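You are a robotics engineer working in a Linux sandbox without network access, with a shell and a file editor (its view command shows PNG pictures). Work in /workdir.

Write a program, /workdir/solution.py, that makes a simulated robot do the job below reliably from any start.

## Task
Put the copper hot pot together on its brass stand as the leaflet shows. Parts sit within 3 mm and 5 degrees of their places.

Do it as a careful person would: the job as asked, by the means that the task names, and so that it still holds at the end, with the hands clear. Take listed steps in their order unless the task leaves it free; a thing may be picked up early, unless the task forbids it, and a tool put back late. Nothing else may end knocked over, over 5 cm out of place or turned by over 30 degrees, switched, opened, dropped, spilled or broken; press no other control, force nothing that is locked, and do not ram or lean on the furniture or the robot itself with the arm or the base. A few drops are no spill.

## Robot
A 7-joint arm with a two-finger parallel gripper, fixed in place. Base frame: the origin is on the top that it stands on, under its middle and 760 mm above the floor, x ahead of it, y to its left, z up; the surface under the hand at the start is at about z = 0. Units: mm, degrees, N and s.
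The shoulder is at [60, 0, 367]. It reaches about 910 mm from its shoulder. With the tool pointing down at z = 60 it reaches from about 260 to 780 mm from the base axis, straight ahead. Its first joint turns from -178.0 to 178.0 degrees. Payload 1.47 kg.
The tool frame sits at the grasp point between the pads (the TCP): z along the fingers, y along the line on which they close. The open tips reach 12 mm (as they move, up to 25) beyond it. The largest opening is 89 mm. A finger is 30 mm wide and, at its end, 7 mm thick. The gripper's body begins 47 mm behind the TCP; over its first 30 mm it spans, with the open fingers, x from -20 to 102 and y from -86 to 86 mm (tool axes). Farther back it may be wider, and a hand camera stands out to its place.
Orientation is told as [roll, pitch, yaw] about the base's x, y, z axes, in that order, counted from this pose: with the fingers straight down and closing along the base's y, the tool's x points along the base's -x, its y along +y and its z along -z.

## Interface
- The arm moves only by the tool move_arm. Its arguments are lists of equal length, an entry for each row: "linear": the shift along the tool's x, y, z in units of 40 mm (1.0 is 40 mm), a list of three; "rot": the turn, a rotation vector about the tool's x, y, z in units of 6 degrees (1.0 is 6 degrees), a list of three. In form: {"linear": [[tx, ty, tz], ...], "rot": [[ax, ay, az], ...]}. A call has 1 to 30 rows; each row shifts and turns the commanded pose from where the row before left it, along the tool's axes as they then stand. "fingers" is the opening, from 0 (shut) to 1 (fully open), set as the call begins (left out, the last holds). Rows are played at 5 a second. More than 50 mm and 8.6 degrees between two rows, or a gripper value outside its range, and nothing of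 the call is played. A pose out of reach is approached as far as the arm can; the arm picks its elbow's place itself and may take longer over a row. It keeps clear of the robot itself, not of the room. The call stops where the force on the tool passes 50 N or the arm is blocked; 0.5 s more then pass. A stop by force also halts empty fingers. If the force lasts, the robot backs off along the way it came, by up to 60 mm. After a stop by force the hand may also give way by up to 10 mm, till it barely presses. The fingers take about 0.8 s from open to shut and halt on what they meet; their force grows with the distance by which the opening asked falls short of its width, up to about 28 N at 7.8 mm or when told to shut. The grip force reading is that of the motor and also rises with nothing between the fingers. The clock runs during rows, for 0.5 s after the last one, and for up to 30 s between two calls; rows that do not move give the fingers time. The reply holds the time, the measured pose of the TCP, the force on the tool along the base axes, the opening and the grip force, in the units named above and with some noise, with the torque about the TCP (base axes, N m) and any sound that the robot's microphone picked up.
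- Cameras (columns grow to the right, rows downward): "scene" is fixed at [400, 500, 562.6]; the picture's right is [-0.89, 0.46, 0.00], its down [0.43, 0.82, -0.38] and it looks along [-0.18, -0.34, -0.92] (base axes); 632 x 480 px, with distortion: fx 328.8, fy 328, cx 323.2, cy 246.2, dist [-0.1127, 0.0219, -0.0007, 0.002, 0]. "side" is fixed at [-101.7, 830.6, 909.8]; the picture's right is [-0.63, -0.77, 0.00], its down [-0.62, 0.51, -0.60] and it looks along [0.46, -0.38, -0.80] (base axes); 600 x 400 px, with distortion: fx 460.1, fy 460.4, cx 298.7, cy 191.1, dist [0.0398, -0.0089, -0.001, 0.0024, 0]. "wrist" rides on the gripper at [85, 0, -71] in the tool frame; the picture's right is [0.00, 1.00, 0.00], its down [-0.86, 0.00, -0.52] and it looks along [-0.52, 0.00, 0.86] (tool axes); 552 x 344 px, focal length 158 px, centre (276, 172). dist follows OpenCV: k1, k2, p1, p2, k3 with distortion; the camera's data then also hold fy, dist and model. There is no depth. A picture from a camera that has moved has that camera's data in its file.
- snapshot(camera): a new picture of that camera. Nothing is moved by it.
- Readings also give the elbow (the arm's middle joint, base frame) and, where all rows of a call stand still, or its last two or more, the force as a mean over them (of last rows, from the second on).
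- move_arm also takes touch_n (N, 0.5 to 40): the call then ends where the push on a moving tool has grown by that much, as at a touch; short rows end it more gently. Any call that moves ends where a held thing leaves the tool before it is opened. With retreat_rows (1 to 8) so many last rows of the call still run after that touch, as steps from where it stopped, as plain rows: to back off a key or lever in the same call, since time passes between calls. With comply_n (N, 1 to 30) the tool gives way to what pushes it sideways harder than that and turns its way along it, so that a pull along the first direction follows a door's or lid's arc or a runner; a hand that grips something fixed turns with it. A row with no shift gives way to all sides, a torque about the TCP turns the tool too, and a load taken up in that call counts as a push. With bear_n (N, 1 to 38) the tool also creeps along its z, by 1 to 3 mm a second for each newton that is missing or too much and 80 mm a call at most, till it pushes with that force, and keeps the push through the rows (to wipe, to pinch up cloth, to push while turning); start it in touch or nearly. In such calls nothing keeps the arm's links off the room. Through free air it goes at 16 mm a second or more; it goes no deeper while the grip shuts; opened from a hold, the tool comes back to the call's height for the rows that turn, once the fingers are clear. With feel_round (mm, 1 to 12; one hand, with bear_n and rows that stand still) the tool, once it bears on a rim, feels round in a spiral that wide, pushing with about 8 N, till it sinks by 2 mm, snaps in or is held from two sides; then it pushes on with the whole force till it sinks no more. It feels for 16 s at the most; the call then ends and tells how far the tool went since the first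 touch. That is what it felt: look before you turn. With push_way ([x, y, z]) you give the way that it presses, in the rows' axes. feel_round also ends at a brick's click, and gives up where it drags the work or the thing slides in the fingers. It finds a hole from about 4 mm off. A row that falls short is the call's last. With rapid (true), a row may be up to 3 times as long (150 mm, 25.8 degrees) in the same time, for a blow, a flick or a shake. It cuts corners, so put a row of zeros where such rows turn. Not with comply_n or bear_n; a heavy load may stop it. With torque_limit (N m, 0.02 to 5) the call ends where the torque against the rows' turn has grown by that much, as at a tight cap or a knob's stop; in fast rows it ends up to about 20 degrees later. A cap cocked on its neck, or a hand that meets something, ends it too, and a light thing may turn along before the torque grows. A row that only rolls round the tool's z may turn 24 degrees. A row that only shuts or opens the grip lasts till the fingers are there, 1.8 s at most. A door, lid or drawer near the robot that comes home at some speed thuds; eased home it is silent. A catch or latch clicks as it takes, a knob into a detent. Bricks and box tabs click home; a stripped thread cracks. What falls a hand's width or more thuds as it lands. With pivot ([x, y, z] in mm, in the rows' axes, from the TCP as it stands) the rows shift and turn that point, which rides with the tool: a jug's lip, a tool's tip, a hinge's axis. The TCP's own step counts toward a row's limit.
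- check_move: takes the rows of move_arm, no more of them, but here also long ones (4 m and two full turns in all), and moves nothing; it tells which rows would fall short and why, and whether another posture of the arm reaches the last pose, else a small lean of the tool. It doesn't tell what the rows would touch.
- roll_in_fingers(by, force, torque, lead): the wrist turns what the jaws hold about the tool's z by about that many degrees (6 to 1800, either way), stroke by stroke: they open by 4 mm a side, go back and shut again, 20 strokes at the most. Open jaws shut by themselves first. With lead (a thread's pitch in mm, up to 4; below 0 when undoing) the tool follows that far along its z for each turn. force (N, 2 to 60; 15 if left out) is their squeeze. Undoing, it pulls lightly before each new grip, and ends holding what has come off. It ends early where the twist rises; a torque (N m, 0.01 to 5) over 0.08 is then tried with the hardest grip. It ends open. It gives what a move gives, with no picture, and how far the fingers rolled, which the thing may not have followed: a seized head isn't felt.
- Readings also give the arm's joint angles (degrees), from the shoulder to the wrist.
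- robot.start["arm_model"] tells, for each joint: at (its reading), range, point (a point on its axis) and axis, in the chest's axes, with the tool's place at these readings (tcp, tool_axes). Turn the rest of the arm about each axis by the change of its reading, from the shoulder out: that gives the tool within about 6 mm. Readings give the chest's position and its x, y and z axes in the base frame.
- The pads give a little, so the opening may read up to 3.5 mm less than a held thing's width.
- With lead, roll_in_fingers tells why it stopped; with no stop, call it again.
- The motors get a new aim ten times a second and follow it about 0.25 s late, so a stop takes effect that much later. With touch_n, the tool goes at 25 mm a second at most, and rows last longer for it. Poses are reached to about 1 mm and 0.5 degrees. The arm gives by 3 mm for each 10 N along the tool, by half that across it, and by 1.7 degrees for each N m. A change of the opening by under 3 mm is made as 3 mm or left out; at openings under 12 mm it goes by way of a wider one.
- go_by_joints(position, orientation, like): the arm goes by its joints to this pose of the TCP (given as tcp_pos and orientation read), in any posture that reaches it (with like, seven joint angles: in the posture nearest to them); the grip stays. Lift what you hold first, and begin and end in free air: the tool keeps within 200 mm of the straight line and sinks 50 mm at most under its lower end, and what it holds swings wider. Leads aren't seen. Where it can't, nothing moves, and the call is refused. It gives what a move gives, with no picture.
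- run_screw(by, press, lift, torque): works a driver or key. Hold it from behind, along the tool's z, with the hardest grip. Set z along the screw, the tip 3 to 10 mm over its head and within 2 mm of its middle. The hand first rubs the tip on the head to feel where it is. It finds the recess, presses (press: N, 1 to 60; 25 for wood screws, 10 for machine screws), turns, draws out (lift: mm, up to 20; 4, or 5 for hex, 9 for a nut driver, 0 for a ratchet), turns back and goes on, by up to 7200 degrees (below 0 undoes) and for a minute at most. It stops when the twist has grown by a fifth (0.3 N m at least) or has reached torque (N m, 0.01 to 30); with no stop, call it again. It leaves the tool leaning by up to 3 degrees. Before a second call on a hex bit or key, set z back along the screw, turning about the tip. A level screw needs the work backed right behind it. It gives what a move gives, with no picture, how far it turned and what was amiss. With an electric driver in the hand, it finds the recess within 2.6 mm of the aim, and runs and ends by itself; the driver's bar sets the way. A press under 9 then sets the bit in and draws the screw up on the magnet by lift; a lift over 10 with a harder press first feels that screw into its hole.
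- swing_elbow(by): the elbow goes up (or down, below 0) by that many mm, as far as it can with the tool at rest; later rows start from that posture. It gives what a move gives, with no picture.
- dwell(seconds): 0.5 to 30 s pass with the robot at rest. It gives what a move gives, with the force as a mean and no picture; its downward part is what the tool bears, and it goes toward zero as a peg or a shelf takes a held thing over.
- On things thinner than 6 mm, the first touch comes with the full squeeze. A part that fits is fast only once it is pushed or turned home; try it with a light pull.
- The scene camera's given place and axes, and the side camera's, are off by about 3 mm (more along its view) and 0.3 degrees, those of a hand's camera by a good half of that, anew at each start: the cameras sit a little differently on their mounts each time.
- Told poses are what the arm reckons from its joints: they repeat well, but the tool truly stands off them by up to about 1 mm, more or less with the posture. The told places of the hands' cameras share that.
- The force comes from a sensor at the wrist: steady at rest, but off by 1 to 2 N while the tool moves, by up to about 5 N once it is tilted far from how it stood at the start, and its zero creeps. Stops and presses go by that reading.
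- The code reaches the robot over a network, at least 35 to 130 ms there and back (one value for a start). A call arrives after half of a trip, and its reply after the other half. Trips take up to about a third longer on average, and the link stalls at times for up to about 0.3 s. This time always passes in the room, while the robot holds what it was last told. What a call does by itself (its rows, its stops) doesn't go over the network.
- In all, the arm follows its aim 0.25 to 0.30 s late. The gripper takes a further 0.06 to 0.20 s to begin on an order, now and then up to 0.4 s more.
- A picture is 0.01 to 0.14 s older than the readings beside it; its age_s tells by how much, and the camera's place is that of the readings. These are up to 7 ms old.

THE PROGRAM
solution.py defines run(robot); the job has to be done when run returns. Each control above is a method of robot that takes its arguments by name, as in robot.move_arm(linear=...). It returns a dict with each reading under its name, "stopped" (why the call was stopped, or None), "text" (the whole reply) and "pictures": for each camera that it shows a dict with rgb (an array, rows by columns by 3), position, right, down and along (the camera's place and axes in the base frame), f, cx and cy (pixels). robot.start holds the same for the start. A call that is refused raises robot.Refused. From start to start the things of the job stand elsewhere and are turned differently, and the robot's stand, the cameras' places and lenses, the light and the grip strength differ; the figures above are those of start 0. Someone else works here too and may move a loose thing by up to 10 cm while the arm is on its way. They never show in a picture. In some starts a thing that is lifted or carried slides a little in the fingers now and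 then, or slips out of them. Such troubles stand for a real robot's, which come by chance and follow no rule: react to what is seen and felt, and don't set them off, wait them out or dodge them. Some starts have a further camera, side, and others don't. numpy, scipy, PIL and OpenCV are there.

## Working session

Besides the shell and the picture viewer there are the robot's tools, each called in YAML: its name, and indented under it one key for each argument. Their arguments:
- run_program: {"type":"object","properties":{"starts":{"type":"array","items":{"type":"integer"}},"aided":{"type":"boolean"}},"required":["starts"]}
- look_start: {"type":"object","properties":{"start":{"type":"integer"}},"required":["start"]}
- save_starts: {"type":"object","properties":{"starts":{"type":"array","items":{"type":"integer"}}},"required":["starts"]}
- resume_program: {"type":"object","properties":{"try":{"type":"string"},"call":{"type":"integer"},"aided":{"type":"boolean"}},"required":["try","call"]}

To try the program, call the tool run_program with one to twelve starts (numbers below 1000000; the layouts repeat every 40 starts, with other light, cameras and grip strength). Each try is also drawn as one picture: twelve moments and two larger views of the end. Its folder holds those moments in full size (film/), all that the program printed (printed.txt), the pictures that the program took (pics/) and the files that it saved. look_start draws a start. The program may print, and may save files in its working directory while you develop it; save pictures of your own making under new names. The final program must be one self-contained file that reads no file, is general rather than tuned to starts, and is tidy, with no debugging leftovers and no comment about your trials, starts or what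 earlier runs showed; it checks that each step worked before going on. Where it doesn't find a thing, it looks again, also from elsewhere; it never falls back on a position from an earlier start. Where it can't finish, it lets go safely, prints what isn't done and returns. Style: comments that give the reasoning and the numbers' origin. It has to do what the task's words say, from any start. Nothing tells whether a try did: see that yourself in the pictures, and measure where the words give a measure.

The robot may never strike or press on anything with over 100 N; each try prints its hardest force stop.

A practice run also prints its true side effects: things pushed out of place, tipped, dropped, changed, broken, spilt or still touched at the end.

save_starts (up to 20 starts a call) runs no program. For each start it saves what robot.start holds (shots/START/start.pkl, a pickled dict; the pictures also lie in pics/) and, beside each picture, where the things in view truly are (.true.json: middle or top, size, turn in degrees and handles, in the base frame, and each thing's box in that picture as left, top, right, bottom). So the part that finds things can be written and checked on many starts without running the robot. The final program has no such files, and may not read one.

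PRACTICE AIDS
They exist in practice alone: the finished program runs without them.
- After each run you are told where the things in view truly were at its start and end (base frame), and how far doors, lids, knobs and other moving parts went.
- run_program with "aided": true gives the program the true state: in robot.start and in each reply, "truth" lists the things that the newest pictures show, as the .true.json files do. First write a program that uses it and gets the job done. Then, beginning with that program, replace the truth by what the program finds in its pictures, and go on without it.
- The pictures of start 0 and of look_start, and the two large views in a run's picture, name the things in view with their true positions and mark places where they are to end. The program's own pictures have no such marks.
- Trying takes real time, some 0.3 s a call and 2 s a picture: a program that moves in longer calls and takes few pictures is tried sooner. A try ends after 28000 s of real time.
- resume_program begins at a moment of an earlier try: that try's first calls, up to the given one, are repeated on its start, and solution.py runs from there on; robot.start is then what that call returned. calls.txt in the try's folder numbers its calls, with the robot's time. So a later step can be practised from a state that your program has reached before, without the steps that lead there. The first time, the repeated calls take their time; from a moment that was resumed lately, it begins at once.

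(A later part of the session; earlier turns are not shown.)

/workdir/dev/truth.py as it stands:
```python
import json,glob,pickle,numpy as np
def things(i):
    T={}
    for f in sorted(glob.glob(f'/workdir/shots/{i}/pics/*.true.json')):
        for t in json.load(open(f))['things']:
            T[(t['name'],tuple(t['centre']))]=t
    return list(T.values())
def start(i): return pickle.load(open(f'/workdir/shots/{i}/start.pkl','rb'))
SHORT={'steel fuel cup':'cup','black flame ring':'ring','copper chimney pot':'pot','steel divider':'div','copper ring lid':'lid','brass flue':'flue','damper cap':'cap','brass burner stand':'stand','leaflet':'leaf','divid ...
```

```bash
cd /workdir && cat src/h_job.py
```

```text
# ----------------------------------------------------------------- the job

TRIES = 8  # for each part


class Job:
    def __init__(self, robot):
        self.arm = Arm(robot)
        self.scene = Scene(self.arm)
        self.held = None  # the part in the fingers
        self.grasp = None  # its pose in the tool's axes
        self.origin = None  # where it was taken from, and what it sat in there
        self.square = None  # the heading of the table's edge
        self.done = []

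    # Getting about

    def go(self, *way, **options):
        try:
            return self.arm.go(*way, **options)
        finally:
            if self.held:
                self.scene.at[self.held] = self.arm.tool @ self.grasp

    def travel(self, goal):
        self.go(*route(self.arm, self.scene, goal, self.held), step=22 if self.held else 35)

    def creep(self, goal):
        """Goes slowly where nothing should be in the way."""
        if self.go(goal, step=5, touch_n=8):
            self.go(raised(self.arm.tool, 10))
            raise Setback("something was in the hand's way")

    def views_from(self, tool):
        """Two pictures with the camera on opposite sides of the tool, so that its errors cancel."""
        roll = self.arm.postures([tool])[0][0, 6]
        views = []
        for angle in sorted(np.clip(wrapped(roll, 180), -70, 70) + np.array([-85, 85]), key=lambda angle: -abs(angle - roll)):
            self.travel(tool @ turn((angle - roll) * Z))
            views.append(self.scene.look())
        return views

    def over(self, place, height):
        """A tool pose for looking down on a place, within the arm's easy reach."""
        azimuth, radius = self.arm.azimuth(place), np.clip(norm((place - self.arm.foot)[:2]), 280, 690)
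        return pose(self.arm.foot + radius * toward(azimuth) + height * Z) @ hand(azimuth)

    # Finding things

    def sweep(self, radius, azimuths):
        """Pictures of the whole table, from well above the leaflet, which is 265 mm high."""
        arm, views = self.arm, []
        self.go(raised(arm.tool, max(380 - arm.tool[2, 3], 0)))
        for azimuth in sorted(azimuths, reverse=bool(arm.azimuth(arm.tool[:3, 3]) > np.mean(azimuths))):
            arm.swing_to(pose(arm.foot + radius * toward(azimuth) + 380 * Z) @ hand(azimuth, 15))
            views.append(self.scene.look())
        return views + [self.scene.look("scene")]

    def survey(self):
        arm, scene, views = self.arm, self.scene, []
        missing = ["leaflet", "stand", "pot", "lid", "rack", "cup", "flue", "cap", "ring"]  # what hides most first
        for radius, azimuths in (460, (-50, -10, 30, 70)), (560, range(-70, 100, 40)), (380, range(-80, 90, 40)):
            views = self.sweep(radius, azimuths)
            for name in list(missing):
                merit, at = scene.search_table(name, views, (0,), arm.foot, 900)
                if merit > SEEN:
                    scene.at[name] = at
                    missing.remove(name)
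            if not missing:
                break
        else:
            raise Setback("not found: " + ", ".join(missing))
        # The dividers stand in the rack's two slots, 48 mm apart, each with its cut corner clockwise.
        for name, angle in zip(DIVIDERS, (0, 180)):
            scene.at[name], scene.on[name] = scene.at["rack"] @ turn(angle * Z) @ pose((0, 24, 6)), "rack"
        scene.mark_ground()
        self.square = edge_heading(views, scene.at["stand"][:3, 3], heading(scene.at["leaflet"][:, 0]))
        arm.swing_to(self.over(scene.middle("stand"), 380))
        self.calibrate()

    def calibrate(self):
        scene = self.scene
        for _ in range(3):
            before, views = scene.at["stand"], []
            for height, roll in (220, 0), (110, -85), (110, 85), (110, 0):
                self.travel(self.over(scene.middle("stand"), height) @ turn(roll * Z))
                views.append(scene.look())
            scene.refresh(views[-1])
            if apart(scene.at["stand"], before) < 8:
                return scene.calibrate(views)
        raise Setback("the stand doesn't stay in one place")

    def find(self, name):
        """Finds a part that has fallen or isn't where it was: near by, and else anywhere on the table."""
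        scene, shape, last = self.scene, SHAPES[name], self.scene.middle(name)
        for reach in 200, 900:
            if reach == 200:
                views = self.views_from(self.over(last, last[2] + 110))
            else:
                self.travel(self.over(scene.middle("stand"), 380))
                views = self.sweep(480, range(-70, 100, 40))
            scene.refresh(views[1], name)
            others = scene.others(name)
            found = [fit(shape, at, views, others, (6, 6, 6, 8, 8, 8)) for at in [scene.at[name]] + self.seats(name)]
            found = [(quality(shape, at, views, others), at) for at in found]
            if name not in DIVIDERS:
                found.append(scene.search_table(name, views, STEPS[name].tilts, last, reach))
            merit, at = max(found, key=lambda entry: entry[0])
            if merit > SEEN:
                scene.at[name] = at
                return
        raise Setback(f"the {name} is nowhere to be seen")

    # Putting a part in its place

    def seats(self, name):
        """The poses in which a part is in its place."""
        step, at = STEPS[name], self.scene.at
        # The leaflet shows the handles toward the reader and away, and the dividers and knobs across.
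        base = pose(at[step.base][:3, 3]) @ turn((heading(at["pot"][:, 0]) if step.base == "pot" else self.square) * Z)
        if name not in DIVIDERS:
            return [base @ pose(step.seat)]
        slots = [base @ turn(angle * Z) @ pose(step.seat) for angle in (0, 180)]
        return [slot for slot in slots if all(apart(slot, at[other]) > 20 for other in self.done if other in DIVIDERS)]

    def seat_like(self, name, like):
        """Of the poses in which a part is in its place, the nearest to this one."""
        seat, period = min(self.seats(name), key=lambda seat: apart(seat, like)), STEPS[name].period
        if SHAPES[name].round:
            return unspun(seat, like)
        return seat @ turn(period * round(heading((inverse(seat) @ like)[:, 0]) / period) * Z)

    def seated(self, name):
        at = self.scene.at[name]
        seat = self.seat_like(name, at)
        return apart(at, seat) < 3 and norm(turn_between(at, seat)) < 5

    def take(self, name, move):
        """Grips a part. Tells False, and leaves it, if it has moved since the grip was chosen."""
        arm, scene, shape, planned = self.arm, self.scene, SHAPES[name], self.scene.at[name]
        arm.fingers(move.width + SPARE)
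        views = self.views_from(raised(planned @ move.hold, 65))
        scene.refresh(views[-1])
        if apart(scene.at[name], planned) > 8:
            return False
        if name in scene.on:  # the rack's edges are plainer than a divider's, which can only shift along its slot
            seen = (scene.refit("rack", views, (12, 12, 1, 0, 0, 8))
                    and scene.refit(name, views, (2, 0.3, 0.3, 0, 0, 0.3), (4, 2, 6, 5, 10, 3), axes=planned[:3, :3]))
        else:
            seen = scene.refit(name, views, (12, 12, 2, 0, 0, 8), (12, 12, 6, 12, 12, 12))
        if not seen:
            raise Setback(f"the {name} isn't where it was")
        if apart(scene.at[name], planned) > 8 or norm(turn_between(scene.at[name], planned)) > 8:
            return False
        self.travel(raised(scene.at[name] @ move.hold, 50))
        for height in 8, 0:  # the last short move corrects the longer one's error
            self.creep(raised(scene.at[name] @ move.hold, height))
        if quality(shape, scene.at[name], [scene.look()], scene.others(name)) < 0.3:
            raise Setback(f"the {name} isn't between the fingers")
        arm.fingers(0)
        if abs(arm.gap - move.width) > min(3.5, move.width / 2):
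            raise Setback(f"the fingers shut to {arm.gap:.1f} mm on the {name}")
        self.held, self.origin = name, (scene.at[name], scene.on.pop(name, None))
        # The pads centre the part, but under load they stand up to a millimetre to one side.
        self.grasp = inverse(arm.tool) @ scene.at[name]
        self.grasp[1, 3] = 0
        scene.at[name] = fit(shape, arm.tool @ self.grasp, [scene.look()], scene.others(name),
                             (0, 1, 0, 0, 0, 0), arm.tool[:3, :3])
        self.grasp = inverse(arm.tool) @ scene.at[name]
        return True

    def see_grasp(self, view):
        """Sees whether the held part has slid or swung between the pads."""
        name, tool, before = self.held, self.arm.tool, self.scene.at[self.held]
        spin = not SHAPES[name].round
        self.scene.refit(name, [view], (0, 0, 0, 0, 0, 2 * spin), (5, 0.3, 10, 0, 0, 8 * spin),
                         (15, 0.3, 30, 0, 15, 25 * spin), axes=tool[:3, :3])
        self.grasp = inverse(tool) @ self.scene.at[name]
        if apart(self.scene.at[name], before) > 1:
            print(f"The {name} has slid by {apart(self.scene.at[name], before):.0f} mm in the fingers.")

    def feel_grasp(self, slot):
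        """Feels how a divider sits in the fingers, as the camera sees it only edge on.

        Its lower edge is set on the pot's rim, 48 mm over the pot's floor, at two places, which
        tells its height and its slant. Then its inner edge is brought against the chimney.
        """
        self.go(raised(self.arm.tool, 25))
        near, far = (self.lower(slot @ pose(out * X), 60, lift=12) for out in (28, 48))
        slant = np.clip(heading((20, near - far)), -20, 20) * (abs(near - far) > 0.7)
        self.grasp = self.grasp @ pose((48 - near) * Z) @ turn(slant * Y)
        for out in 48, 14:
            self.go(slot @ pose((out, 0, 54)) @ inverse(self.grasp), step=5)
        if self.go(slot @ pose((-16, 0, 54)) @ inverse(self.grasp), step=0.6, touch_n=3):
            felt = (inverse(slot) @ self.scene.at[self.held])[0, 3]
            self.grasp = self.grasp @ pose((-1.7 - felt) * X)  # there the chimney is 1.7 mm inside the seated edge

    def lower(self, goal, depth, lift=0):
        """Lifts the held part, brings it over the goal and lowers it till it rests; slowly from the given depth.

        Tells how far above the goal it rests.
        """
        tool = goal @ inverse(self.grasp)
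        height = self.arm.tool[2, 3] + lift - tool[2, 3]
        above = raised(tool, min(height, depth + 4))
        touch = 9 if self.held == "pot" else 4  # the pot's own 5 N come off the hand first
        if lift:
            self.go(raised(self.arm.tool, lift), step=5)
        if not self.go(raised(tool, height), above, step=4, touch_n=touch):
            self.go(above, raised(tool, -5), step=1.5, touch_n=touch)
        return self.scene.at[self.held][2, 3] - goal[2, 3]

    def nudges(self, height):
        """What to try, in the held part's axes, when it rests too high. The fits leave about 1 mm of play."""
        if self.held not in DIVIDERS:
            return [pose(radius * toward(angle)) for radius, pitch in ((1.2, 60), (2.4, 40)) for angle in range(0, 360, pitch)]
        if height < 38:  # between the chimney's ribs, and on those of the wall
            return [turn(angle * Z, -24 * X) for angle in (1, -1, 2, -2)]
        return [pose(y * Y) for y in (0.9, -0.9, 1.8, -1.8)] if height < 46 else []

    def feel_in(self, goal, depth, enough):
        """Lowers the held part into its place, trying round about where it catches. Tells whether it is in."""
        height = self.lower(goal, depth)
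        nudges = self.nudges(height)
        while height > enough and nudges:
            trial = goal @ nudges.pop(0)
            lift = max(height + 3, 11) - (self.scene.at[self.held] - goal)[2, 3]
            lower = self.lower(trial, depth, lift)
            if lower < max(height - 1.5, enough):
                goal, height, nudges = trial, lower, self.nudges(lower)
        return height <= enough

    def release(self):
        self.arm.fingers(self.arm.gap + SPARE)
        self.held = None
        self.go(raised(self.arm.tool, 50), step=12)

    def set_down(self, goal, base=None):
        name = self.held
        self.travel(goal @ inverse(self.grasp))
        self.lower(goal, 0)
        self.release()
        self.scene.at[name] = goal
        if base:
            self.scene.on[name] = base

    def insert(self, goal):
        scene, name, depth = self.scene, self.held, STEPS[self.held].depth
        for _ in range(2):
            self.travel(raised(goal, depth + 12) @ inverse(self.grasp))
            view = scene.look()
            if name not in DIVIDERS:
                self.see_grasp(view)
            scene.refresh(view, name)
            goal, before = self.seat_like(name, goal), goal
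            if apart(goal, before) > 8:
                continue
            if name in DIVIDERS:  # 25 mm above the floor both ends are between their ribs, which lead it home
                done = self.feel_in(goal, depth, 25)
                if not done:
                    self.feel_grasp(goal)
                    done = self.feel_in(goal, depth, 25)
            else:
                done = self.feel_in(goal, depth, 2.5)
            if done:
                self.release()
                scene.at[name] = goal
                return
        raise Setback(f"the {name} doesn't go down into its place")

    def check(self, name):
        """Tells from two pictures whether a part sits in its place."""
        scene, at = self.scene, self.scene.at[name]
        top = moved(at, SHAPES[name].height * Z)
        roll = heading(at[:, 0]) if name in DIVIDERS else self.arm.azimuth(top)  # a divider is seen from its faces
        views = self.views_from(pose(top + 55 * Z) @ hand(roll))
        scene.refit("pot" if "pot" in self.done else "stand", views, (2, 2, 0.5, 0, 0, 2))
        if not scene.refit(name, views, (0.5, 0.5, 0.5, 0, 0, 1) if name in DIVIDERS else (2, 2, 1, 0, 0, 3), (4, 4, 8, 8, 8, 8)):
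            raise Setback(f"the {name} isn't seen in its place")
        return self.seated(name)

    def let_go(self):
        """Frees the hand after a setback; what it still holds goes back where it was."""
        if self.held and self.arm.gap > 1.5:
            try:
                return self.set_down(*self.origin)
            except Setback as setback:
                print(f"While putting it back, {setback}.")
        self.held = None
        self.release()

    def bring(self, name):
        """Moves a part to its place, or nearer to it where no one grip suits both ends."""
        arm, scene = self.arm, self.scene
        move = best_move(arm, scene, name, self.seats(name), STEPS[name].period)
        direct = move.cost < 40 or name in DIVIDERS
        if not direct:
            nearer = best_move(arm, scene, name, [free_spot(arm, scene, name)], ROUND)
            direct = move.cost < nearer.cost + 25
            move = move if direct else nearer
        if move.hold is None:
            raise Setback(f"the hand can't get at the {name}")
        if self.take(name, move):
            goal = move.goal
            self.insert(goal) if direct else self.set_down(goal)

    def fit_part(self, name):
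        lost = False
        for _ in range(TRIES):
            try:
                if lost:
                    self.find(name)
                    lost = False
                if not self.seated(name):
                    self.bring(name)
                if self.seated(name) and self.check(name):
                    self.scene.on[name] = STEPS[name].base
                    self.done.append(name)
                    return
            except Setback as setback:
                print(f"Setback with the {name}: {setback}.")
                if "left the tool" in str(setback):
                    self.held = None
                self.let_go()
                lost = True
        raise Setback(f"the {name} isn't in its place after {TRIES} tries")


def run(robot):
    job = Job(robot)
    try:
        job.survey()
        for name in STEPS:
            job.fit_part(name)
        job.go(raised(job.arm.tool, 80))
        print("The hot pot is put together.")
    except (Setback, robot.Refused) as trouble:
        print(f"Stopped: {trouble}. Not done: {', '.join(name for name in STEPS if name not in job.done)}.")
```

```bash
cd /workdir && cat dev/spy.py dev/ed.py dev/lib.py dev/sv.py dev/tr.py
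```

```text
# ---- development wrapper: logs and saves, changes nothing
import pickle,sys,time,traceback
np.set_printoptions(precision=1,suppress=True,linewidth=200)
_L=open('log.txt','w'); _S=dict(n=0,T=None)
def log(*a): print(f"[{_S['n']-1:03d} t{_S['arm'].reading['time']:.0f} c{_S.get('c',0)}]",*a,file=_L,flush=True)
def _wrap(cls,name,after):
    f=getattr(cls,name) if isinstance(cls,type) else cls[name]
    def g(*a,**k):
        pre=dict(_S['scene'].at) if 'scene' in _S else None
        r=f(*a,**k); after(r,pre,*a,**k); return r
    setattr(cls,name,g) if isinstance(cls,type) else cls.__setitem__(name,g)
def _d(a,b): return f"{(b-a)[:3,3]} {turn_between(a,b)}"
def _p(a): return 'None' if a is None else f"{a[:3,3]} yaw {heading(a[:,0]):.1f} tilt {tilt(a):.1f}"
_wrap(Scene,'__init__',lambda r,pre,s,arm:_S.update(scene=s,arm=arm))
_wrap(Job,'__init__',lambda r,pre,s,robot:_S.update(job=s))
_wrap(globals(),'quality',lambda r,pre,*a:_S.setdefault('q',[]).append(round(float(r),2)))
_wrap(globals(),'fit',lambda r,pre,*a,**k:_S.setdefault('f',[]).append((a[1],r)))
_wrap(Scene,'refit',lambda r,pre,s,n,*a,**k:log('refit',n,r,_S['q'][1-len(a):],_d(pre[n],s.at[n]) if r else _d(*_S['f'][-1])))
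_wrap(Scene,'search',lambda r,pre,s,n,*a,**k:log('search',n,round(r[0],2),_p(r[1])))
_wrap(Scene,'calibrate',lambda r,pre,s,*a:log('mount',s.mount[:3,3],turn_between(pose(),s.mount)*10,'stand',_p(s.at['stand'])))
_wrap(globals(),'best_move',lambda r,pre,arm,s,n,*a:log('move',n,round(r.cost,1),r.width,r.hold is not None and (f"lean {np.degrees(np.arcsin(r.hold[2,0])):.0f}",arm.postures([s.at[n]@r.hold,r.goal@r.hold])[0][:,6].round().tolist(),_p(r.goal))))
_wrap(Job,'lower',lambda r,pre,s,*a,**k:log('lower',s.held,round(r,1),s.arm.reading['force'],s.arm.reading['stopped'] is not None,'gap',s.arm.gap,'off',(inverse(s.arm.tool)@(s.scene.at[s.held]-a[0]))[:2,3]))
_wrap(Job,'take',lambda r,pre,s,n,m:log('take',n,r,'q',_S['q'][-1],'gap',s.arm.gap,s.arm.reading['force']))
_wrap(Job,'feel_grasp',lambda r,pre,s,*a:log('felt',s.grasp[:3,3],tilt(s.grasp)))
def _base(r,pre,s,v):
    b=STEPS[s.held].base; at=s.scene.at[b]; o=s.scene.others(b); p=fit(SHAPES[b],at,[v],o,(2,2,0,0,0,0)); log('  base',b,round(v.outline(SHAPES[b],at,o)[2],2),round(quality(SHAPES[b],p,[v],o),2),(inverse(s.arm.tool)@(p-at))[:3,3])
_NM={'cup':'fuel cup','ring':'flame ring','pot':'chimney pot','lid':'ring lid','flue':'flue','cap':'damper','first divider':'steel divider','second divider':'steel divider'}
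def _true(s,n):
    ts=[t for t in _S['T'] or [] if _NM[n] in t['name']]
    if not ts: return ''
    t=min(ts,key=lambda t:norm(t['centre']-s.scene.middle(n))); return f"true-bel {(t['centre']-s.scene.middle(n))@s.arm.tool[:3,:3]} tilt {t['tilt']} yaw {t['yaw']:.0f}"
_wrap(Scene,'refresh',lambda r,pre,s,*a:_S['job'].held and log('HOVER',_S['job'].held,_true(_S['job'],_S['job'].held)))
_wrap(Job,'take',lambda r,pre,s,n,m:r and log('  grasp',s.grasp[:3,3],_true(s,n)))
_wrap(Job,'check',lambda r,pre,s,n:log('CHECK',n,r,_d(s.seat_like(n,s.scene.at[n]),s.scene.at[n]),_true(s,n),round(heading(s.scene.at[n][:,0]),1)))
class _R:
    def __init__(s,r): s.r=r; s.start=r.start; s.Refused=r.Refused
    def __getattr__(s,n):
        def g(**k):
            r=getattr(s.r,n)(**k); _S['c']=_S.get('c',0)+1
            if r.get('stopped') and 'as was asked' not in r['stopped']: log('STOP',r['stopped'],r['tcp_pos'],r['force'])
            if n=='snapshot':
                a=_S['arm']; d=dict(r['pictures'][k['camera']]); j=_S['job']; _S['T']=r.get('truth')
                d.update(tcp=a.tool[:3,3],R=a.tool[:3,:3],truth=r.get('truth'),gap=a.gap,joints=a.reading['joint angles'],mount=_S['scene'].mount,at=dict(_S['scene'].at),held=j.held,call=_S['c'],state=(dict(j.scene.on),list(j.done),j.square,getattr(j.scene,'ground',None)))
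                who=[f.name for f in traceback.extract_stack() if f.name not in('g','look','views_from','<listcomp>')][-1]
                pickle.dump(d,open(f"v_{_S['n']:03d}_{who}.pkl",'wb')); _S['n']+=1
            return r
        return g
_run=run; _print=print
def print(*a,**k):
    _print(*a,**k)
    if not k: log('SAY',*a)
def run(robot):
    t=time.process_time(); _run(_R(robot)); log('cpu',time.process_time()-t)
import glob
def sub(f,a,b):
    f=glob.glob(f'/workdir/src/{f}_*.py')[0] if len(f)==1 else f
    s=open(f).read(); assert a in s,(f,a); open(f,'w').write(s.replace(a,b))
def block(f,a,b,new):
    f=glob.glob(f'/workdir/src/{f}_*.py')[0] if len(f)==1 else f
    s=open(f).read(); i=s.index(a); j=s.index(b,i+1) if b else len(s); open(f,'w').write(s[:i]+new+s[j:])
import sys,pickle,glob,time,os; sys.path.insert(0,'/workdir/dev'); os.chdir('/workdir')
for f in sorted(glob.glob('/workdir/src/*.py')): exec(compile(open(f).read(),f,'exec'))
from mont import mont
from truth import SHORT
np.set_printoptions(precision=2,suppress=True,linewidth=200)
CAMS=pickle.load(open('/workdir/dev/cams.pkl','rb'))
import types,truth
ARM=Arm(types.SimpleNamespace(start=truth.start(0)))
def tpose(t): return pose(np.array(t['centre'])-Z*t['size'][2]/2)@turn(Z*t['yaw'])
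def truths(L):
    T={}
    for t in L or []:
        n={'div':'first divider','leaf':'leaflet'}.get(SHORT[t['name']],SHORT[t['name']])
        T['second divider' if n in T else n]=t
    return T
def load(f,cal=True):
    f=sorted(glob.glob(f+'*'))[0]; d=pickle.load(open(f,'rb')); c=CAMS.get(f.split('/')[-2],np.zeros(6))*cal
    ARM.reading=dict(tcp_pos=d['tcp'],orientation=Rotation.from_matrix(d['R']*(-1,1,-1)).as_euler('xyz',degrees=True),finger_gap=d['gap']); ARM.reading['joint angles']=d['joints'] if 'joints' in d else ARM.postures([ARM.tool])[0][0]
    v=View(d,ARM.hulls('scene')) if 'dist' in d else View(d,ARM.hulls('wrist'),d.get('mount',pose(c[:3])@turn(c[3:6]))); v.d=d; v.rgb=d['rgb']; v.name=f[5:-4]; v.tool=pose(d['tcp'],d['R'])
    v.T=truths(d.get('truth')); v.P={n:tpose(t) for n,t in v.T.items() if t['tilt']<10}
    return v
def oth(v,n): return [(SHAPES[m],p) for m,p in v.P.items() if m!=n]
def draw(v,items,s=4,half=None,g=.7,text='',others=[]):
    im=cv2.resize((255*(v.rgb/255.)**g).astype(np.uint8),None,fx=s,fy=s,interpolation=cv2.INTER_CUBIC)
    for n,at in items:
        for p in (v.project(v.outline(SHAPES[n],at,others)[0])+.5)*s-.5: cv2.circle(im,tuple(np.round(p).astype(int)),int(s>2),(0,255,0),-1)
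    if half:
        c=v.project(moved(items[0][1],SHAPES[items[0][0]].middle)); c=np.clip(c,0,[551,343])*s; im=cv2.getRectSubPix(im,(int(2*half*s),)*2,tuple(np.round(c)+.5))
    cv2.putText(im,text,(4,14),0,.45,(255,255,0)); return im
def scene_of(v):
    s=Scene(ARM); s.at=dict(v.d['at']); s.mount=v.d['mount']; s.on,done,sq,s.ground=v.d['state']; s.on=dict(s.on)
    j=Job.__new__(Job); j.arm=ARM; j.scene=s; j.done=done; j.square=sq; j.held=v.d['held']; ARM.aim=v.tool
    if j.held: j.grasp=inverse(v.tool)@s.at[j.held]
    return s,j
# show saved views with the believed poses: sv.py run idx... [-n names] [-h half] [-s scale] [-c cols]
from lib import *
import argparse
ap=argparse.ArgumentParser(add_help=False); ap.add_argument('run'); ap.add_argument('i',nargs='+',type=int); ap.add_argument('-n',default=''); ap.add_argument('-h',type=int,default=0); ap.add_argument('-s',type=float,default=1); ap.add_argument('-c',type=int,default=3)
a=ap.parse_args(); ims=[]
if os.path.exists('/tmp/m.png'): os.remove('/tmp/m.png')
for i in a.i:
    v=load(glob.glob(f'runs/{a.run}')[0]+f'/v_{i:03d}'); at=v.d['at']
    names=[n for k in a.n.split(',') for n in at if k and k in n]
    ims.append(draw(v,[(n,at[n]) for n in names],a.s,a.h or None,text=v.name,others=[]))
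mont(ims,'/tmp/m.png',a.c,1)
# truth changes over a run: tr.py run name
from lib import *
last=None
for f in sorted(glob.glob(f'runs/{sys.argv[1]}/v_*.pkl')):
    t=truths(pickle.load(open(f,'rb'))['truth']).get(sys.argv[2])
    if t and (t['centre'],t['yaw'],t['tilt'])!=last: last=(t['centre'],t['yaw'],t['tilt']); print(f.split('/')[-1],*last)
```

View /workdir/start0/pics/000_scene.png

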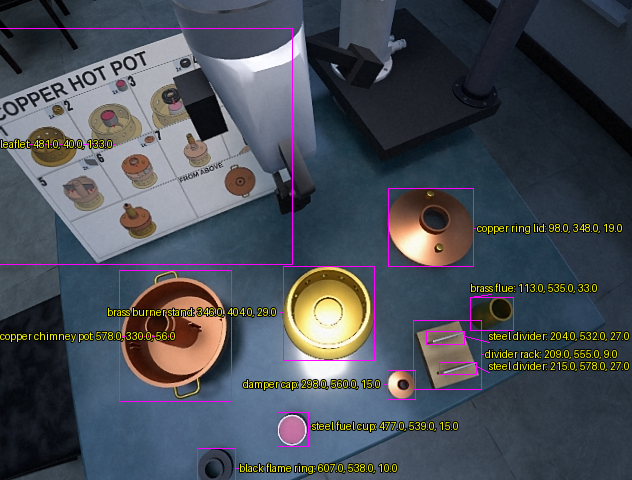

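```bash
cd /workdir && ls runs | tail -20; ls runs/019_start10 | grep -v '^v_'; grep -n "divider" runs/019_start13/log.txt | head -40; grep -h "refit.*divider\|CHECK.*divider" runs/01[789]*/log.txt | cut -c1-200 | head -70
```

```text
013_start7
013_start8
014_start0
015_start0
015_start13
015_start3
015_start9
016_start0
016_start13
016_start3
017_start13
018_start0
018_start13
018_start3
019_start10
019_start13
019_start24
019_start27
019_start3
019_start9
calls.txt
film
film.png
log.txt
pics
printed.txt
solution.py
45:[033 t236 c102] move first divider 10.7 3 ('lean 0', [-106.0, 51.0], '[562.4   2.   61.9] yaw -50.4 tilt 0.0')
47:[035 t250 c107] refit first divider True [0.67, 0.69] [-0.  -0.1 -0.3] [0. 0. 0.]
48:[037 t260 c113] take first divider True q 0.57 gap 2.7 [0.3, 0.6, -0.1]
50:[038 t267 c116] HOVER first divider true-bel [ 0.8  0.2 -0.1] tilt 0 yaw -51
51:[038 t287 c120] lower first divider 0.3 [0.0, 0.1, 0.4] True gap 2.7 off [-0.3 -0.4]
53:[040 t299 c126] refit first divider True [0.46, 0.6] [ 3.2 -2.6 -3.7] [ 2.1 -0.4  3.9]
54:[040 t299 c126] CHECK first divider False [ 4.4 -1.9 -3.6] [ 2.1 -0.4  4.2] true-bel [ 0.2  4.9 -4.3] tilt 0 yaw -51 -46.5
55:[040 t299 c126] move first divider inf None False
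56:[040 t299 c126] SAY Setback with the first divider: the hand can't get at the first divider.
57:[042 t317 c133] move first divider inf None False
58:[042 t317 c133] SAY Setback with the first divider: the hand can't get at the first divider.
59:[044 t333 c139] move first divider inf None False
60:[044 t333 c139] SAY Setback with the first divider: the hand can't get at the first divider.
61:[046 t349 c145] move first divider 19.4 3 ('lean 0', [54.0, 51.0], '[561.3   1.2  61.8] yaw -50.7 tilt 0.0')
62:[048 t360 c150] refit first divider True [0.6, 0.6] [ 0.7 -1.1 -0.2] [-0.   0.   1.7]
63:[050 t371 c156] take first divider True q 0.3 gap 3.1 [1.2, 1.5, 0.1]
65:[051 t373 c158] HOVER first divider true-bel [-5.  -1.2 -1.4] tilt 3 yaw -51
66:[051 t380 c160] lower first divider 85.2 [0.3, 0.0, 0.7] True gap 2.7 off [1.3 0.6]
67:[051 t391 c164] lower first divider 47.0 [0.5, -0.1, 0.3] True gap 2.7 off [ 0.4 -0.1]
68:[051 t397 c167] lower first divider 46.1 [0.5, -0.2, 0.5] True gap 2.7 off [ 0.9 -0.5]
70:[051 t415 c173] lower first divider 0.1 [-0.2, -0.1, 0.5] True gap 2.7 off [-0.5 -0.3]
72:[053 t428 c179] refit first divider True [0.43, 0.58] [ 0.2 -4.9 -3.1] [-0.9  2.3 -2.2]
73:[053 t428 c179] CHECK first divider False [ 0.7 -4.7 -3. ] [-0.9  2.3 -2. ] true-bel [-3.5  5.5 -3.9] tilt 0 yaw -51 -52.9
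74:[053 t428 c179] move first divider inf None False
75:[053 t428 c179] SAY Setback with the first divider: the hand can't get at the first divider.
76:[055 t446 c186] move first divider 18.9 3 ('lean 0', [63.0, 51.0], '[560.7   1.   61.6] yaw -50.9 tilt 0.0')
77:[057 t458 c191] refit first divider True [0.39, 0.54] [11.7  1.6 -1.7] [  9.  -11.5   0.8]
78:[057 t458 c191] take first divider False q 0.54 gap 18.7 [0.0, 0.4, -0.5]
79:[057 t458 c191] move first divider inf None False
80:[057 t458 c191] SAY Setback with the first divider: the hand can't get at the first divider.
81:[057 t462 c193] SAY Stopped: the first divider isn't in its place after 8 tries. Not done: first divider, second divider, lid, flue, cap.
[031 t207 c89] refit first divider True 0.69 [ 0.1  1.9 -0.1] [0.  0.  0.3]
[033 t293 c171] refit first divider True 0.64 [ 0.3  0.8 -0.6] [ 0.   0.  -0.3]
[038 t354 c207] refit first divider True 0.49 [-0.1 -0.4 -0.6] [ 0.  -0.3  0. ]
[038 t354 c207] CHECK first divider True [-0.1 -0.4 -0.6] [ 0.  -0.3  0. ] true-bel [-1.3  0.7 -1.3] tilt 0 yaw -6 -5.4
[040 t363 c212] refit second divider True 0.56 [-0.1 -2.   1.6] [ 0.   0.  -0.3]
[045 t426 c247] refit second divider True 0.45 [-0.1 -0.4 -0.6] [ 0.1 -0.5  0.3]
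[045 t426 c247] CHECK second divider True [-0.1 -0.4 -0.6] [ 0.1 -0.5  0.3] true-bel [ 0.6 -1.6 -1.2] tilt 0 yaw 175 174.9
[031 t293 c174] refit first divider True 0.69 [ 0.1  1.9 -0.3] [0.  0.  0.3]
[040 t326 c181] refit first divider True 0.67 [ 2.7  1.4 -0.4] [0.  0.  0.1]
[045 t402 c230] refit first divider True 0.61 [-0.2 -0.  -0.2] [ 0.2 -0.2  0.1]
[045 t402 c230] CHECK first divider True [-0.2 -0.  -0.2] [ 0.2 -0.2  0.1] true-bel [ 0.6  0.6 -0.6] tilt 0 yaw -52 -51.1
[047 t412 c235] refit second divider True 0.64 [ 2.3  1.1 -0.6] [0.  0.  0.2]
[059 t543 c283] refit second divider True 0.59 [ 0.5 -0.7  0.3] [-0.  -0.   0.1]
[031 t218 c98] refit first divider True [0.61, 0.62] [-0.2 -0.1 -0.1] [ 0.   0.  -0.1]
[036 t266 c116] refit first divider True [0.46, 0.52] [-0.4 -0.4 -0.3] [0.  0.  0.4]
[036 t266 c116] CHECK first divider True [ 0.3 -0.5 -0. ] [0.  0.  0.4] true-bel [ 1.   0.3 -0.3] tilt 0 yaw -51 -51.0
[038 t282 c121] refit second divider True [0.62, 0.63] [-0.2 -0.1 -0.5] [0. 0. 0.]
[043 t334 c140] refit second divider True [0.48, 0.49] [-0.7 -0.5 -0.3] [0.  0.  0.1]
[043 t334 c140] CHECK second divider True [ 0.1 -0.1 -0.6] [ 0.   0.  -0.3] true-bel [-1.7 -0.4 -0.5] tilt 0 yaw 128 128.7
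[035 t250 c107] refit first divider True [0.67, 0.69] [-0.  -0.1 -0.3] [0. 0. 0.]
[040 t299 c126] refit first divider True [0.46, 0.6] [ 3.2 -2.6 -3.7] [ 2.1 -0.4  3.9]
[040 t299 c126] CHECK first divider False [ 4.4 -1.9 -3.6] [ 2.1 -0.4  4.2] true-bel [ 0.2  4.9 -4.3] tilt 0 yaw -51 -46.5
[048 t360 c150] refit first divider True [0.6, 0.6] [ 0.7 -1.1 -0.2] [-0.   0.   1.7]
[053 t428 c179] refit first divider True [0.43, 0.58] [ 0.2 -4.9 -3.1] [-0.9  2.3 -2.2]
[053 t428 c179] CHECK first divider False [ 0.7 -4.7 -3. ] [-0.9  2.3 -2. ] true-bel [-3.5  5.5 -3.9] tilt 0 yaw -51 -52.9
[057 t458 c191] refit first divider True [0.39, 0.54] [11.7  1.6 -1.7] [  9.  -11.5   0.8]
[031 t213 c92] refit first divider True [0.66, 0.63] [-0.1 -0.1 -0.1] [ 0.  0. -0.]
[036 t260 c111] refit first divider True [0.44, 0.59] [-0.3 -4.1 -3.2] [-0.4 -3.6 -0.7]
[036 t260 c111] CHECK first divider False [ 0.4 -4.9 -3.4] [-0.4 -3.6 -0.7] true-bel [ 0.   3.1 -4. ] tilt 0 yaw -95 -95.5
[042 t310 c129] refit first divider True [0.63, 0.63] [-0.3 -1.6 -0.2] [0.  0.  0.5]
[047 t379 c158] refit first divider True [0.44, 0.6] [ 0.3 -5.3 -0.2] [-1.   0.   0.4]
[047 t379 c158] CHECK first divider False [-0.1 -4.3 -0.2] [-1.   0.   0.2] true-bel [ 0.2  3.4 -0.7] tilt 0 yaw -95 -94.4
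[051 t409 c169] refit first divider True [0.54, 0.6] [ 0.   0.1 -0.1] [-0.  -0.   0.3]
[051 t409 c169] CHECK first divider False [-0.1 -3.1 -0.1] [-2.7  0.1 -0.4] true-bel [ 0.4  1.4 -0.7] tilt 0 yaw -95 -94.9
[053 t424 c174] refit first divider True [0.58, 0.6] [-0.  -1.8 -0.2] [ 0.  -0.   0.4]
[058 t493 c203] refit first divider True [0.45, 0.57] [-0.2 -5.6 -0.2] [-3.3  0.1  0.3]
[058 t493 c203] CHECK first divider False [-0.6 -5.5 -0.2] [-3.3  0.1  0. ] true-bel [ 0.2  3.6 -0.9] tilt 0 yaw -94 -94.1
[035 t257 c107] refit first divider True [0.69, 0.68] [ 0.  -0.1 -0.3] [0. 0. 0.]
[040 t304 c125] refit first divider True [0.44, 0.65] [ 0.8 -4.7 -5. ] [-1.3  1.4 -5.7]
[040 t304 c125] CHECK first divider False [ 0.9 -5.2 -4.7] [-1.3  1.4 -5.9] true-bel [-1.   3.5 -5. ] tilt 0 yaw -52 -57.6
[048 t365 c149] refit first divider True [0.58, 0.6] [ 2.5 -4.9 -0.1] [0.  0.  1.3]
[031 t260 c125] refit first divider True [0.64, 0.63] [ 0.1 -0.2 -0.5] [0. 0. 0.]
[036 t354 c169] refit first divider True [0.53, 0.61] [ 0.5  0.3 -0.3] [0. 0. 0.]
[036 t354 c169] CHECK first divider True [ 0.6 -1.7 -0.2] [ 0.  0. -1.] true-bel [ 0.1  1.3 -0.7] tilt 0 yaw -51 -50.8
[038 t370 c174] refit second divider True [0.64, 0.66] [ 0.1  0.1 -0.5] [0. 0. 0.]
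[043 t423 c193] refit second divider True [0.46, 0.54] [ 0.6  0.3 -0.4] [0.  0.  0.5]
[043 t423 c193] CHECK second divider True [-0.8  1.  -0.5] [0.  0.  0.8] true-bel [-0.6  1.6 -0.9] tilt 0 yaw 130 130.6
[031 t218 c92] refit first divider True [0.7, 0.69] [ 0.  -0.2 -0.3] [ 0.  0. -0.]
[036 t266 c111] refit first divider True [0.51, 0.55] [ 0.7 -0.4 -0.4] [ 0.   0.  -0.2]
[036 t266 c111] CHECK first divider True [-0.2  0.1 -0.2] [ 0.   0.  -0.5] true-bel [ 0.9 -0.6 -0.6] tilt 0 yaw -96 -96.5
[038 t280 c116] refit second divider True [0.68, 0.7] [-0.2 -0.  -0.6] [0. 0. 0.]
[043 t335 c137] refit second divider True [0.52, 0.65] [ 0.2 -4.1 -7.3] [ 1.3 -1.2  0.9]
[043 t335 c137] CHECK second divider False [ 0.1 -4.1 -7.3] [ 1.3 -1.2  1.3] true-bel [-1.3 -4.4 -7.8] tilt 0 yaw 84 84.9
[049 t374 c153] refit second divider True [0.5, 0.55] [-0.1 -0.   0.3] [ 0.  -0.   0.3]
[049 t374 c153] CHECK second divider True [ 0.7  2.4 -0.9] [ 3.8 -0.4 -1.7] true-bel [-0.7  1.4 -1.3] tilt 0 yaw 84 82.4
```

```bash
cd /workdir && python dev/sv.py 019_start13 38 39 40 47 48 50 -n first -h 70 -s 3.4 -c 3
```

```text
(no output)
```

View /tmp/m.png

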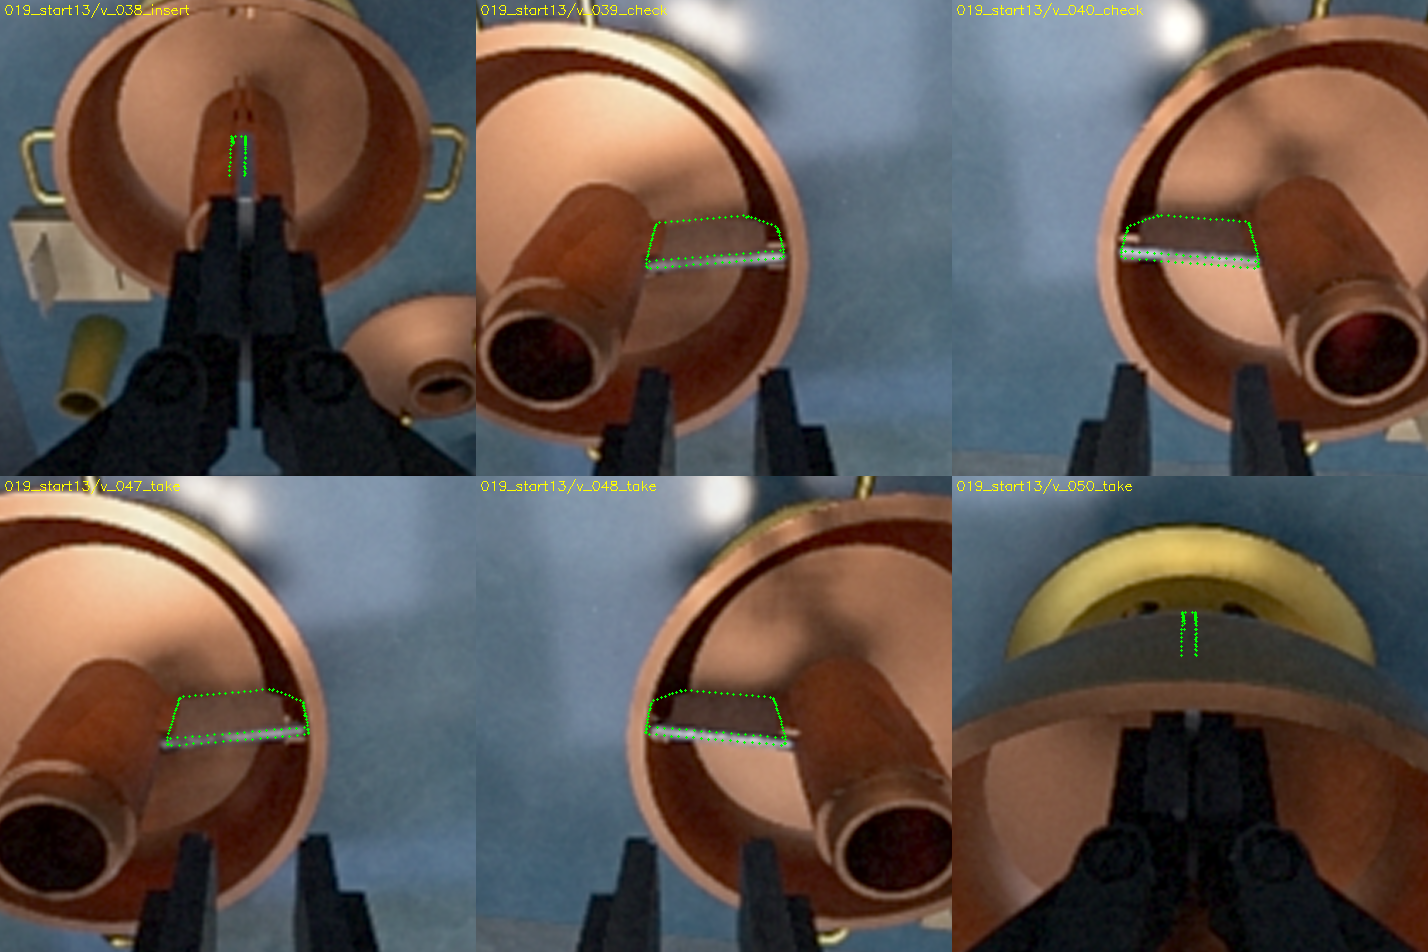

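```bash
cd /workdir && for r in runs/019*; do echo == $r; grep -h "lower cup\|HOVER cup\|CHECK cup\|lower ring\|HOVER ring\|mount" $r/log.txt | cut -c1-150; done; grep -h -B5 -A4 "hand's way" runs/019_start13/log.txt runs/019_start27/log.txt | cut -c1-170
```

```text
== runs/019_start10
[008 t57 c24] mount [ 1.   0.4 -1.7] [ 1.2 -0.1 -0.4] stand [530.4  42.   -0.1] yaw -0.0 tilt 0.0
[013 t80 c37] HOVER cup true-bel [-0.   0.9 -1.1] tilt 0 yaw 31
[013 t85 c39] lower cup 2.6 [0.1, -0.3, -0.8] True gap 43.7 off [-0.1 -0.2]
[013 t89 c42] lower cup 4.0 [-0.5, -0.6, 0.0] True gap 43.7 off [-0.7 -0.3]
[013 t94 c45] lower cup -0.2 [-0.6, -0.9, 0.2] True gap 43.7 off [-0.3  0.7]
[015 t107 c51] CHECK cup True [0.7 0.8 0.3] [0. 0. 0.] true-bel [ 0.8  0.  -0.1] tilt 0 yaw 31 24.9
[020 t135 c64] HOVER ring true-bel [0.5 0.7 0.1] tilt 0 yaw 156
[020 t140 c66] lower ring 0.3 [0.1, -0.4, 0.9] True gap 50.7 off [ 0.3 -0. ]
== runs/019_start13
[008 t66 c24] mount [ 0.3  1.1 -1.3] [ 3.  -1.5 -1. ] stand [529.9  40.1  -0.1] yaw 1.1 tilt 0.0
[017 t122 c51] HOVER cup true-bel [ 0.9 -1.3 -0.6] tilt 0 yaw -173
[017 t128 c53] lower cup 0.0 [-0.1, 0.2, 0.2] True gap 44.1 off [0.6 0.6]
[019 t140 c59] CHECK cup True [ 0.6 -0.2  0.3] [0. 0. 0.] true-bel [-0.8 -0.8 -0.4] tilt 0 yaw -173 -4.8
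[024 t168 c73] HOVER ring true-bel [ 0.2 -1.4  0.8] tilt 0 yaw -71
[024 t174 c75] lower ring 0.4 [0.1, 0.3, 0.5] True gap 51.1 off [0.3 0.3]
== runs/019_start24
[008 t61 c24] mount [-0.8  1.1 -0.6] [2.  1.5 1.2] stand [ 454.8 -245.2   -0.1] yaw 0.1 tilt 0.0
[013 t86 c37] HOVER cup true-bel [0.1 0.1 0.2] tilt 0 yaw -133
[013 t92 c39] lower cup 0.4 [0.4, 0.5, 0.7] True gap 43.7 off [0.3 0.6]
[015 t104 c45] CHECK cup True [ 0.2 -0.5  0.1] [0. 0. 0.] true-bel [ 0.6  0.7 -0.2] tilt 0 yaw -134 -4.8
[020 t131 c58] HOVER ring true-bel [-0.7  0.7  0.7] tilt 0 yaw -34
[020 t137 c60] lower ring 0.2 [0.5, 0.2, 0.9] True gap 51.5 off [ 0.1 -0.2]
== runs/019_start27
[008 t61 c24] mount [-0.6  1.6  0.3] [ 3.7 -0.   0.2] stand [459.9  42.1  -0.1] yaw -1.0 tilt 0.0
[013 t87 c37] HOVER cup true-bel [-1.   0.7 -0.2] tilt 0 yaw 101
[013 t92 c39] lower cup 0.2 [-0.4, 0.0, 0.6] True gap 43.9 off [0.4 0.9]
[015 t105 c45] CHECK cup True [ 0.6 -0.3  0.3] [0. 0. 0.] true-bel [ 0.6  0.5 -0.1] tilt 0 yaw 101 -4.8
[024 t170 c73] HOVER ring true-bel [ 0.4  0.6 -0.4] tilt 0 yaw -147
[024 t176 c75] lower ring 0.1 [0.0, 0.0, 1.0] True gap 51.3 off [-0.1 -0.4]
== runs/019_start3
[008 t66 c24] mount [-0.4 -1.3 -0. ] [ 2.6 -1.7 -0.9] stand [531.2  41.3   0.1] yaw 1.5 tilt 0.0
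[013 t90 c37] HOVER cup true-bel [ 2.7 -0.7 -3.1] tilt 2 yaw -24
[013 t94 c39] lower cup 3.5 [-0.8, -0.3, 0.3] True gap 43.6 off [-0.9  0.2]
[013 t98 c42] lower cup 4.9 [0.6, -0.1, 0.1] True gap 43.6 off [ 0.7 -0.9]
[013 t103 c45] lower cup 4.8 [0.3, -0.2, 0.6] True gap 43.6 off [0.7 0.4]
[013 t107 c48] lower cup 3.9 [-0.4, -0.3, 0.4] True gap 43.6 off [-0.3  0.6]
[013 t111 c51] lower cup 2.8 [-0.6, -0.5, 0.4] True gap 43.6 off [-0.7  0.1]
[013 t115 c54] lower cup 2.8 [-0.9, -0.6, 0.7] True gap 43.6 off [-0.4 -0.2]
[013 t120 c57] lower cup 3.9 [-0.4, -0.5, 0.5] True gap 43.6 off [-0.4 -0.1]
[013 t124 c60] lower cup 4.9 [0.3, -0.4, 0.1] True gap 43.6 off [ 0.7 -0.4]
[013 t128 c63] lower cup 5.0 [0.3, -0.7, 0.2] True gap 43.6 off [-0.5 -0.3]
[013 t132 c66] lower cup 5.0 [-0.3, -0.6, 0.6] True gap 43.6 off [0.5 0.4]
[013 t136 c69] lower cup 5.0 [-0.6, -0.6, 0.9] True gap 43.6 off [ 0.2 -0.4]
[013 t140 c72] lower cup 2.0 [-0.7, -0.8, 0.5] True gap 43.6 off [-0.7  1.4]
[015 t153 c78] CHECK cup True [-1.4  0.5  2.5] [ 0.  0. -0.] true-bel [ 1.2 -1.2  0.1] tilt 7 yaw -22 -4.9
[020 t178 c91] HOVER ring true-bel [-1.1  0.6 -0.2] tilt 0 yaw 90
[020 t184 c93] lower ring -3.0 [0.0, -0.3, 0.6] True gap 51.2 off [ 0.1 -0.3]
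== runs/019_start9
[008 t67 c24] mount [-1.7  0.6  1. ] [ 0.7 -0.5  0.2] stand [ 455.2 -295.6    0. ] yaw -0.0 tilt 0.0
[013 t92 c37] HOVER cup true-bel [-0.5  0.6 -0. ] tilt 0 yaw 152
[013 t97 c39] lower cup 0.3 [-0.3, 0.3, 0.7] True gap 43.6 off [0.6 0.3]
[015 t109 c45] CHECK cup True [ 0.6 -0.5  0.4] [0. 0. 0.] true-bel [0.8 1.9 0.2] tilt 0 yaw 152 -5.1
[020 t136 c58] HOVER ring true-bel [-0.4  0.7  0.4] tilt 0 yaw -90
[020 t142 c60] lower ring -0.1 [0.1, 0.4, 0.4] True gap 51.2 off [-0.   0.3]
[004 t18 c14] search cap 0.6 [413.  205.9   0. ] yaw -0.0 tilt 0.0
[004 t18 c14] search ring 0.7 [674.9  97.4   0. ] yaw 0.6 tilt 0.0
[008 t66 c24] mount [ 0.3  1.1 -1.3] [ 3.  -1.5 -1. ] stand [529.9  40.1  -0.1] yaw 1.1 tilt 0.0
[008 t66 c24] move cup 10.5 43.6 ('lean 0', [18.0, -5.0], '[529.9  40.1   7.9] yaw 10.2 tilt 0.0')
[010 t77 c29] refit cup True [0.79, 0.79] [0.7 1.9 0.1] [0. 0. 0.]
[010 t84 c32] SAY Setback with the cup: something was in the hand's way.
[012 t96 c38] search cup 0.88 [607.8 138.3   0. ] yaw -0.1 tilt 0.0
[012 t96 c38] move cup 10.5 43.6 ('lean 0', [-1.0, -5.0], '[529.9  40.1   7.9] yaw -4.8 tilt 0.0')
[014 t110 c43] refit cup True [0.81, 0.81] [ 0.2 -0.  -0.1] [0. 0. 0.]
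[016 t119 c49] take cup True q 0.78 gap 44.1 [0.1, 0.2, 0.3]
--
[015 t105 c45] refit stand True [0.86] [-0.1 -0.1  0.1] [ 0.  0. -0.]
[015 t105 c45] refit cup True [0.84, 0.84] [ 0.5 -0.4  0.4] [0. 0. 0.]
[015 t105 c45] CHECK cup True [ 0.6 -0.3  0.3] [0. 0. 0.] true-bel [ 0.6  0.5 -0.1] tilt 0 yaw 101 -4.8
[015 t105 c45] move ring 11.4 51.2 ('lean 0', [-21.0, 26.0], '[460.4  41.7  30.4] yaw -34.8 tilt 0.0')
[017 t119 c50] refit ring True [0.69, 0.69] [0.9 1.2 0.2] [0. 0. 0.]
[017 t128 c54] SAY Setback with the ring: something was in the hand's way.
[019 t140 c60] search ring 0.67 [720.3  -4.4   0. ] yaw 0.9 tilt 0.0
[019 t140 c60] move ring 11.4 51.2 ('lean 0', [-1.0, 26.0], '[460.4  41.7  30.4] yaw -19.8 tilt 0.0')
[021 t156 c65] refit ring True [0.7, 0.7] [ 0.1 -0.  -0.1] [0. 0. 0.]
[023 t165 c71] take ring True q 0.63 gap 51.3 [-0.2, 0.1, 0.7]
```

```bash
cd /workdir && grep "cup" runs/019_start3/log.txt | head -9 | cut -c1-170; python dev/tr.py 019_start13 cup | head -4;  python dev/tr.py 019_start27 ring | head -4; sed -n 29,34p runs/019_start13/calls.txt | cut -c1-400; sed -n 51,55p runs/019_start27/calls.txt | cut -c1-400; nproc
```

```text
[004 t17 c14] search cup 0.73 [671.6 104.8   0. ] yaw -0.1 tilt 0.0
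[008 t66 c24] move cup 10.5 43.6 ('lean 0', [-5.0, -5.0], '[531.2  41.3   8.1] yaw -4.9 tilt 0.0')
[010 t77 c29] refit cup True [0.78, 0.78] [ 3.   0.6 -0.4] [ 0.  0. -0.]
[012 t86 c35] take cup True q 0.66 gap 43.6 [0.1, -0.1, 0.4]
[013 t90 c37] refit cup True [0.67, 0.75, 0.76] [0. 0. 0.] [0. 0. 0.]
[013 t90 c37] HOVER cup true-bel [ 2.7 -0.7 -3.1] tilt 2 yaw -24
[013 t94 c39] lower cup 3.5 [-0.8, -0.3, 0.3] True gap 43.6 off [-0.9  0.2]
[013 t98 c42] lower cup 4.9 [0.6, -0.1, 0.1] True gap 43.6 off [ 0.7 -0.9]
[013 t103 c45] lower cup 4.8 [0.3, -0.2, 0.6] True gap 43.6 off [0.7 0.4]
v_000_sweep.pkl [623.0, 187.0, 15.0] -171.0 0
v_011_find.pkl [609.0, 139.0, 15.0] -168.0 0
v_017_insert.pkl [531.0, 41.0, 78.0] -173.0 0
v_018_check.pkl [531.0, 41.0, 23.0] -173.0 0
v_000_sweep.pkl [707.0, -59.0, 10.0] -128.0 0
v_018_find.pkl [720.0, -6.0, 10.0] -126.0 0
v_024_insert.pkl [461.0, 40.0, 86.0] -147.0 0
v_025_check.pkl [460.0, 41.0, 40.0] -147.0 0
29 76.8 s snapshot
30 80.4 s move_arm
31 83.0 s move_arm
32 84.0 s move_arm
33 85.2 s move_arm
34 87.0 s move_arm
51 123.1 s move_arm
52 125.8 s move_arm
53 126.9 s move_arm
54 128.0 s move_arm
55 129.5 s move_arm
2
```

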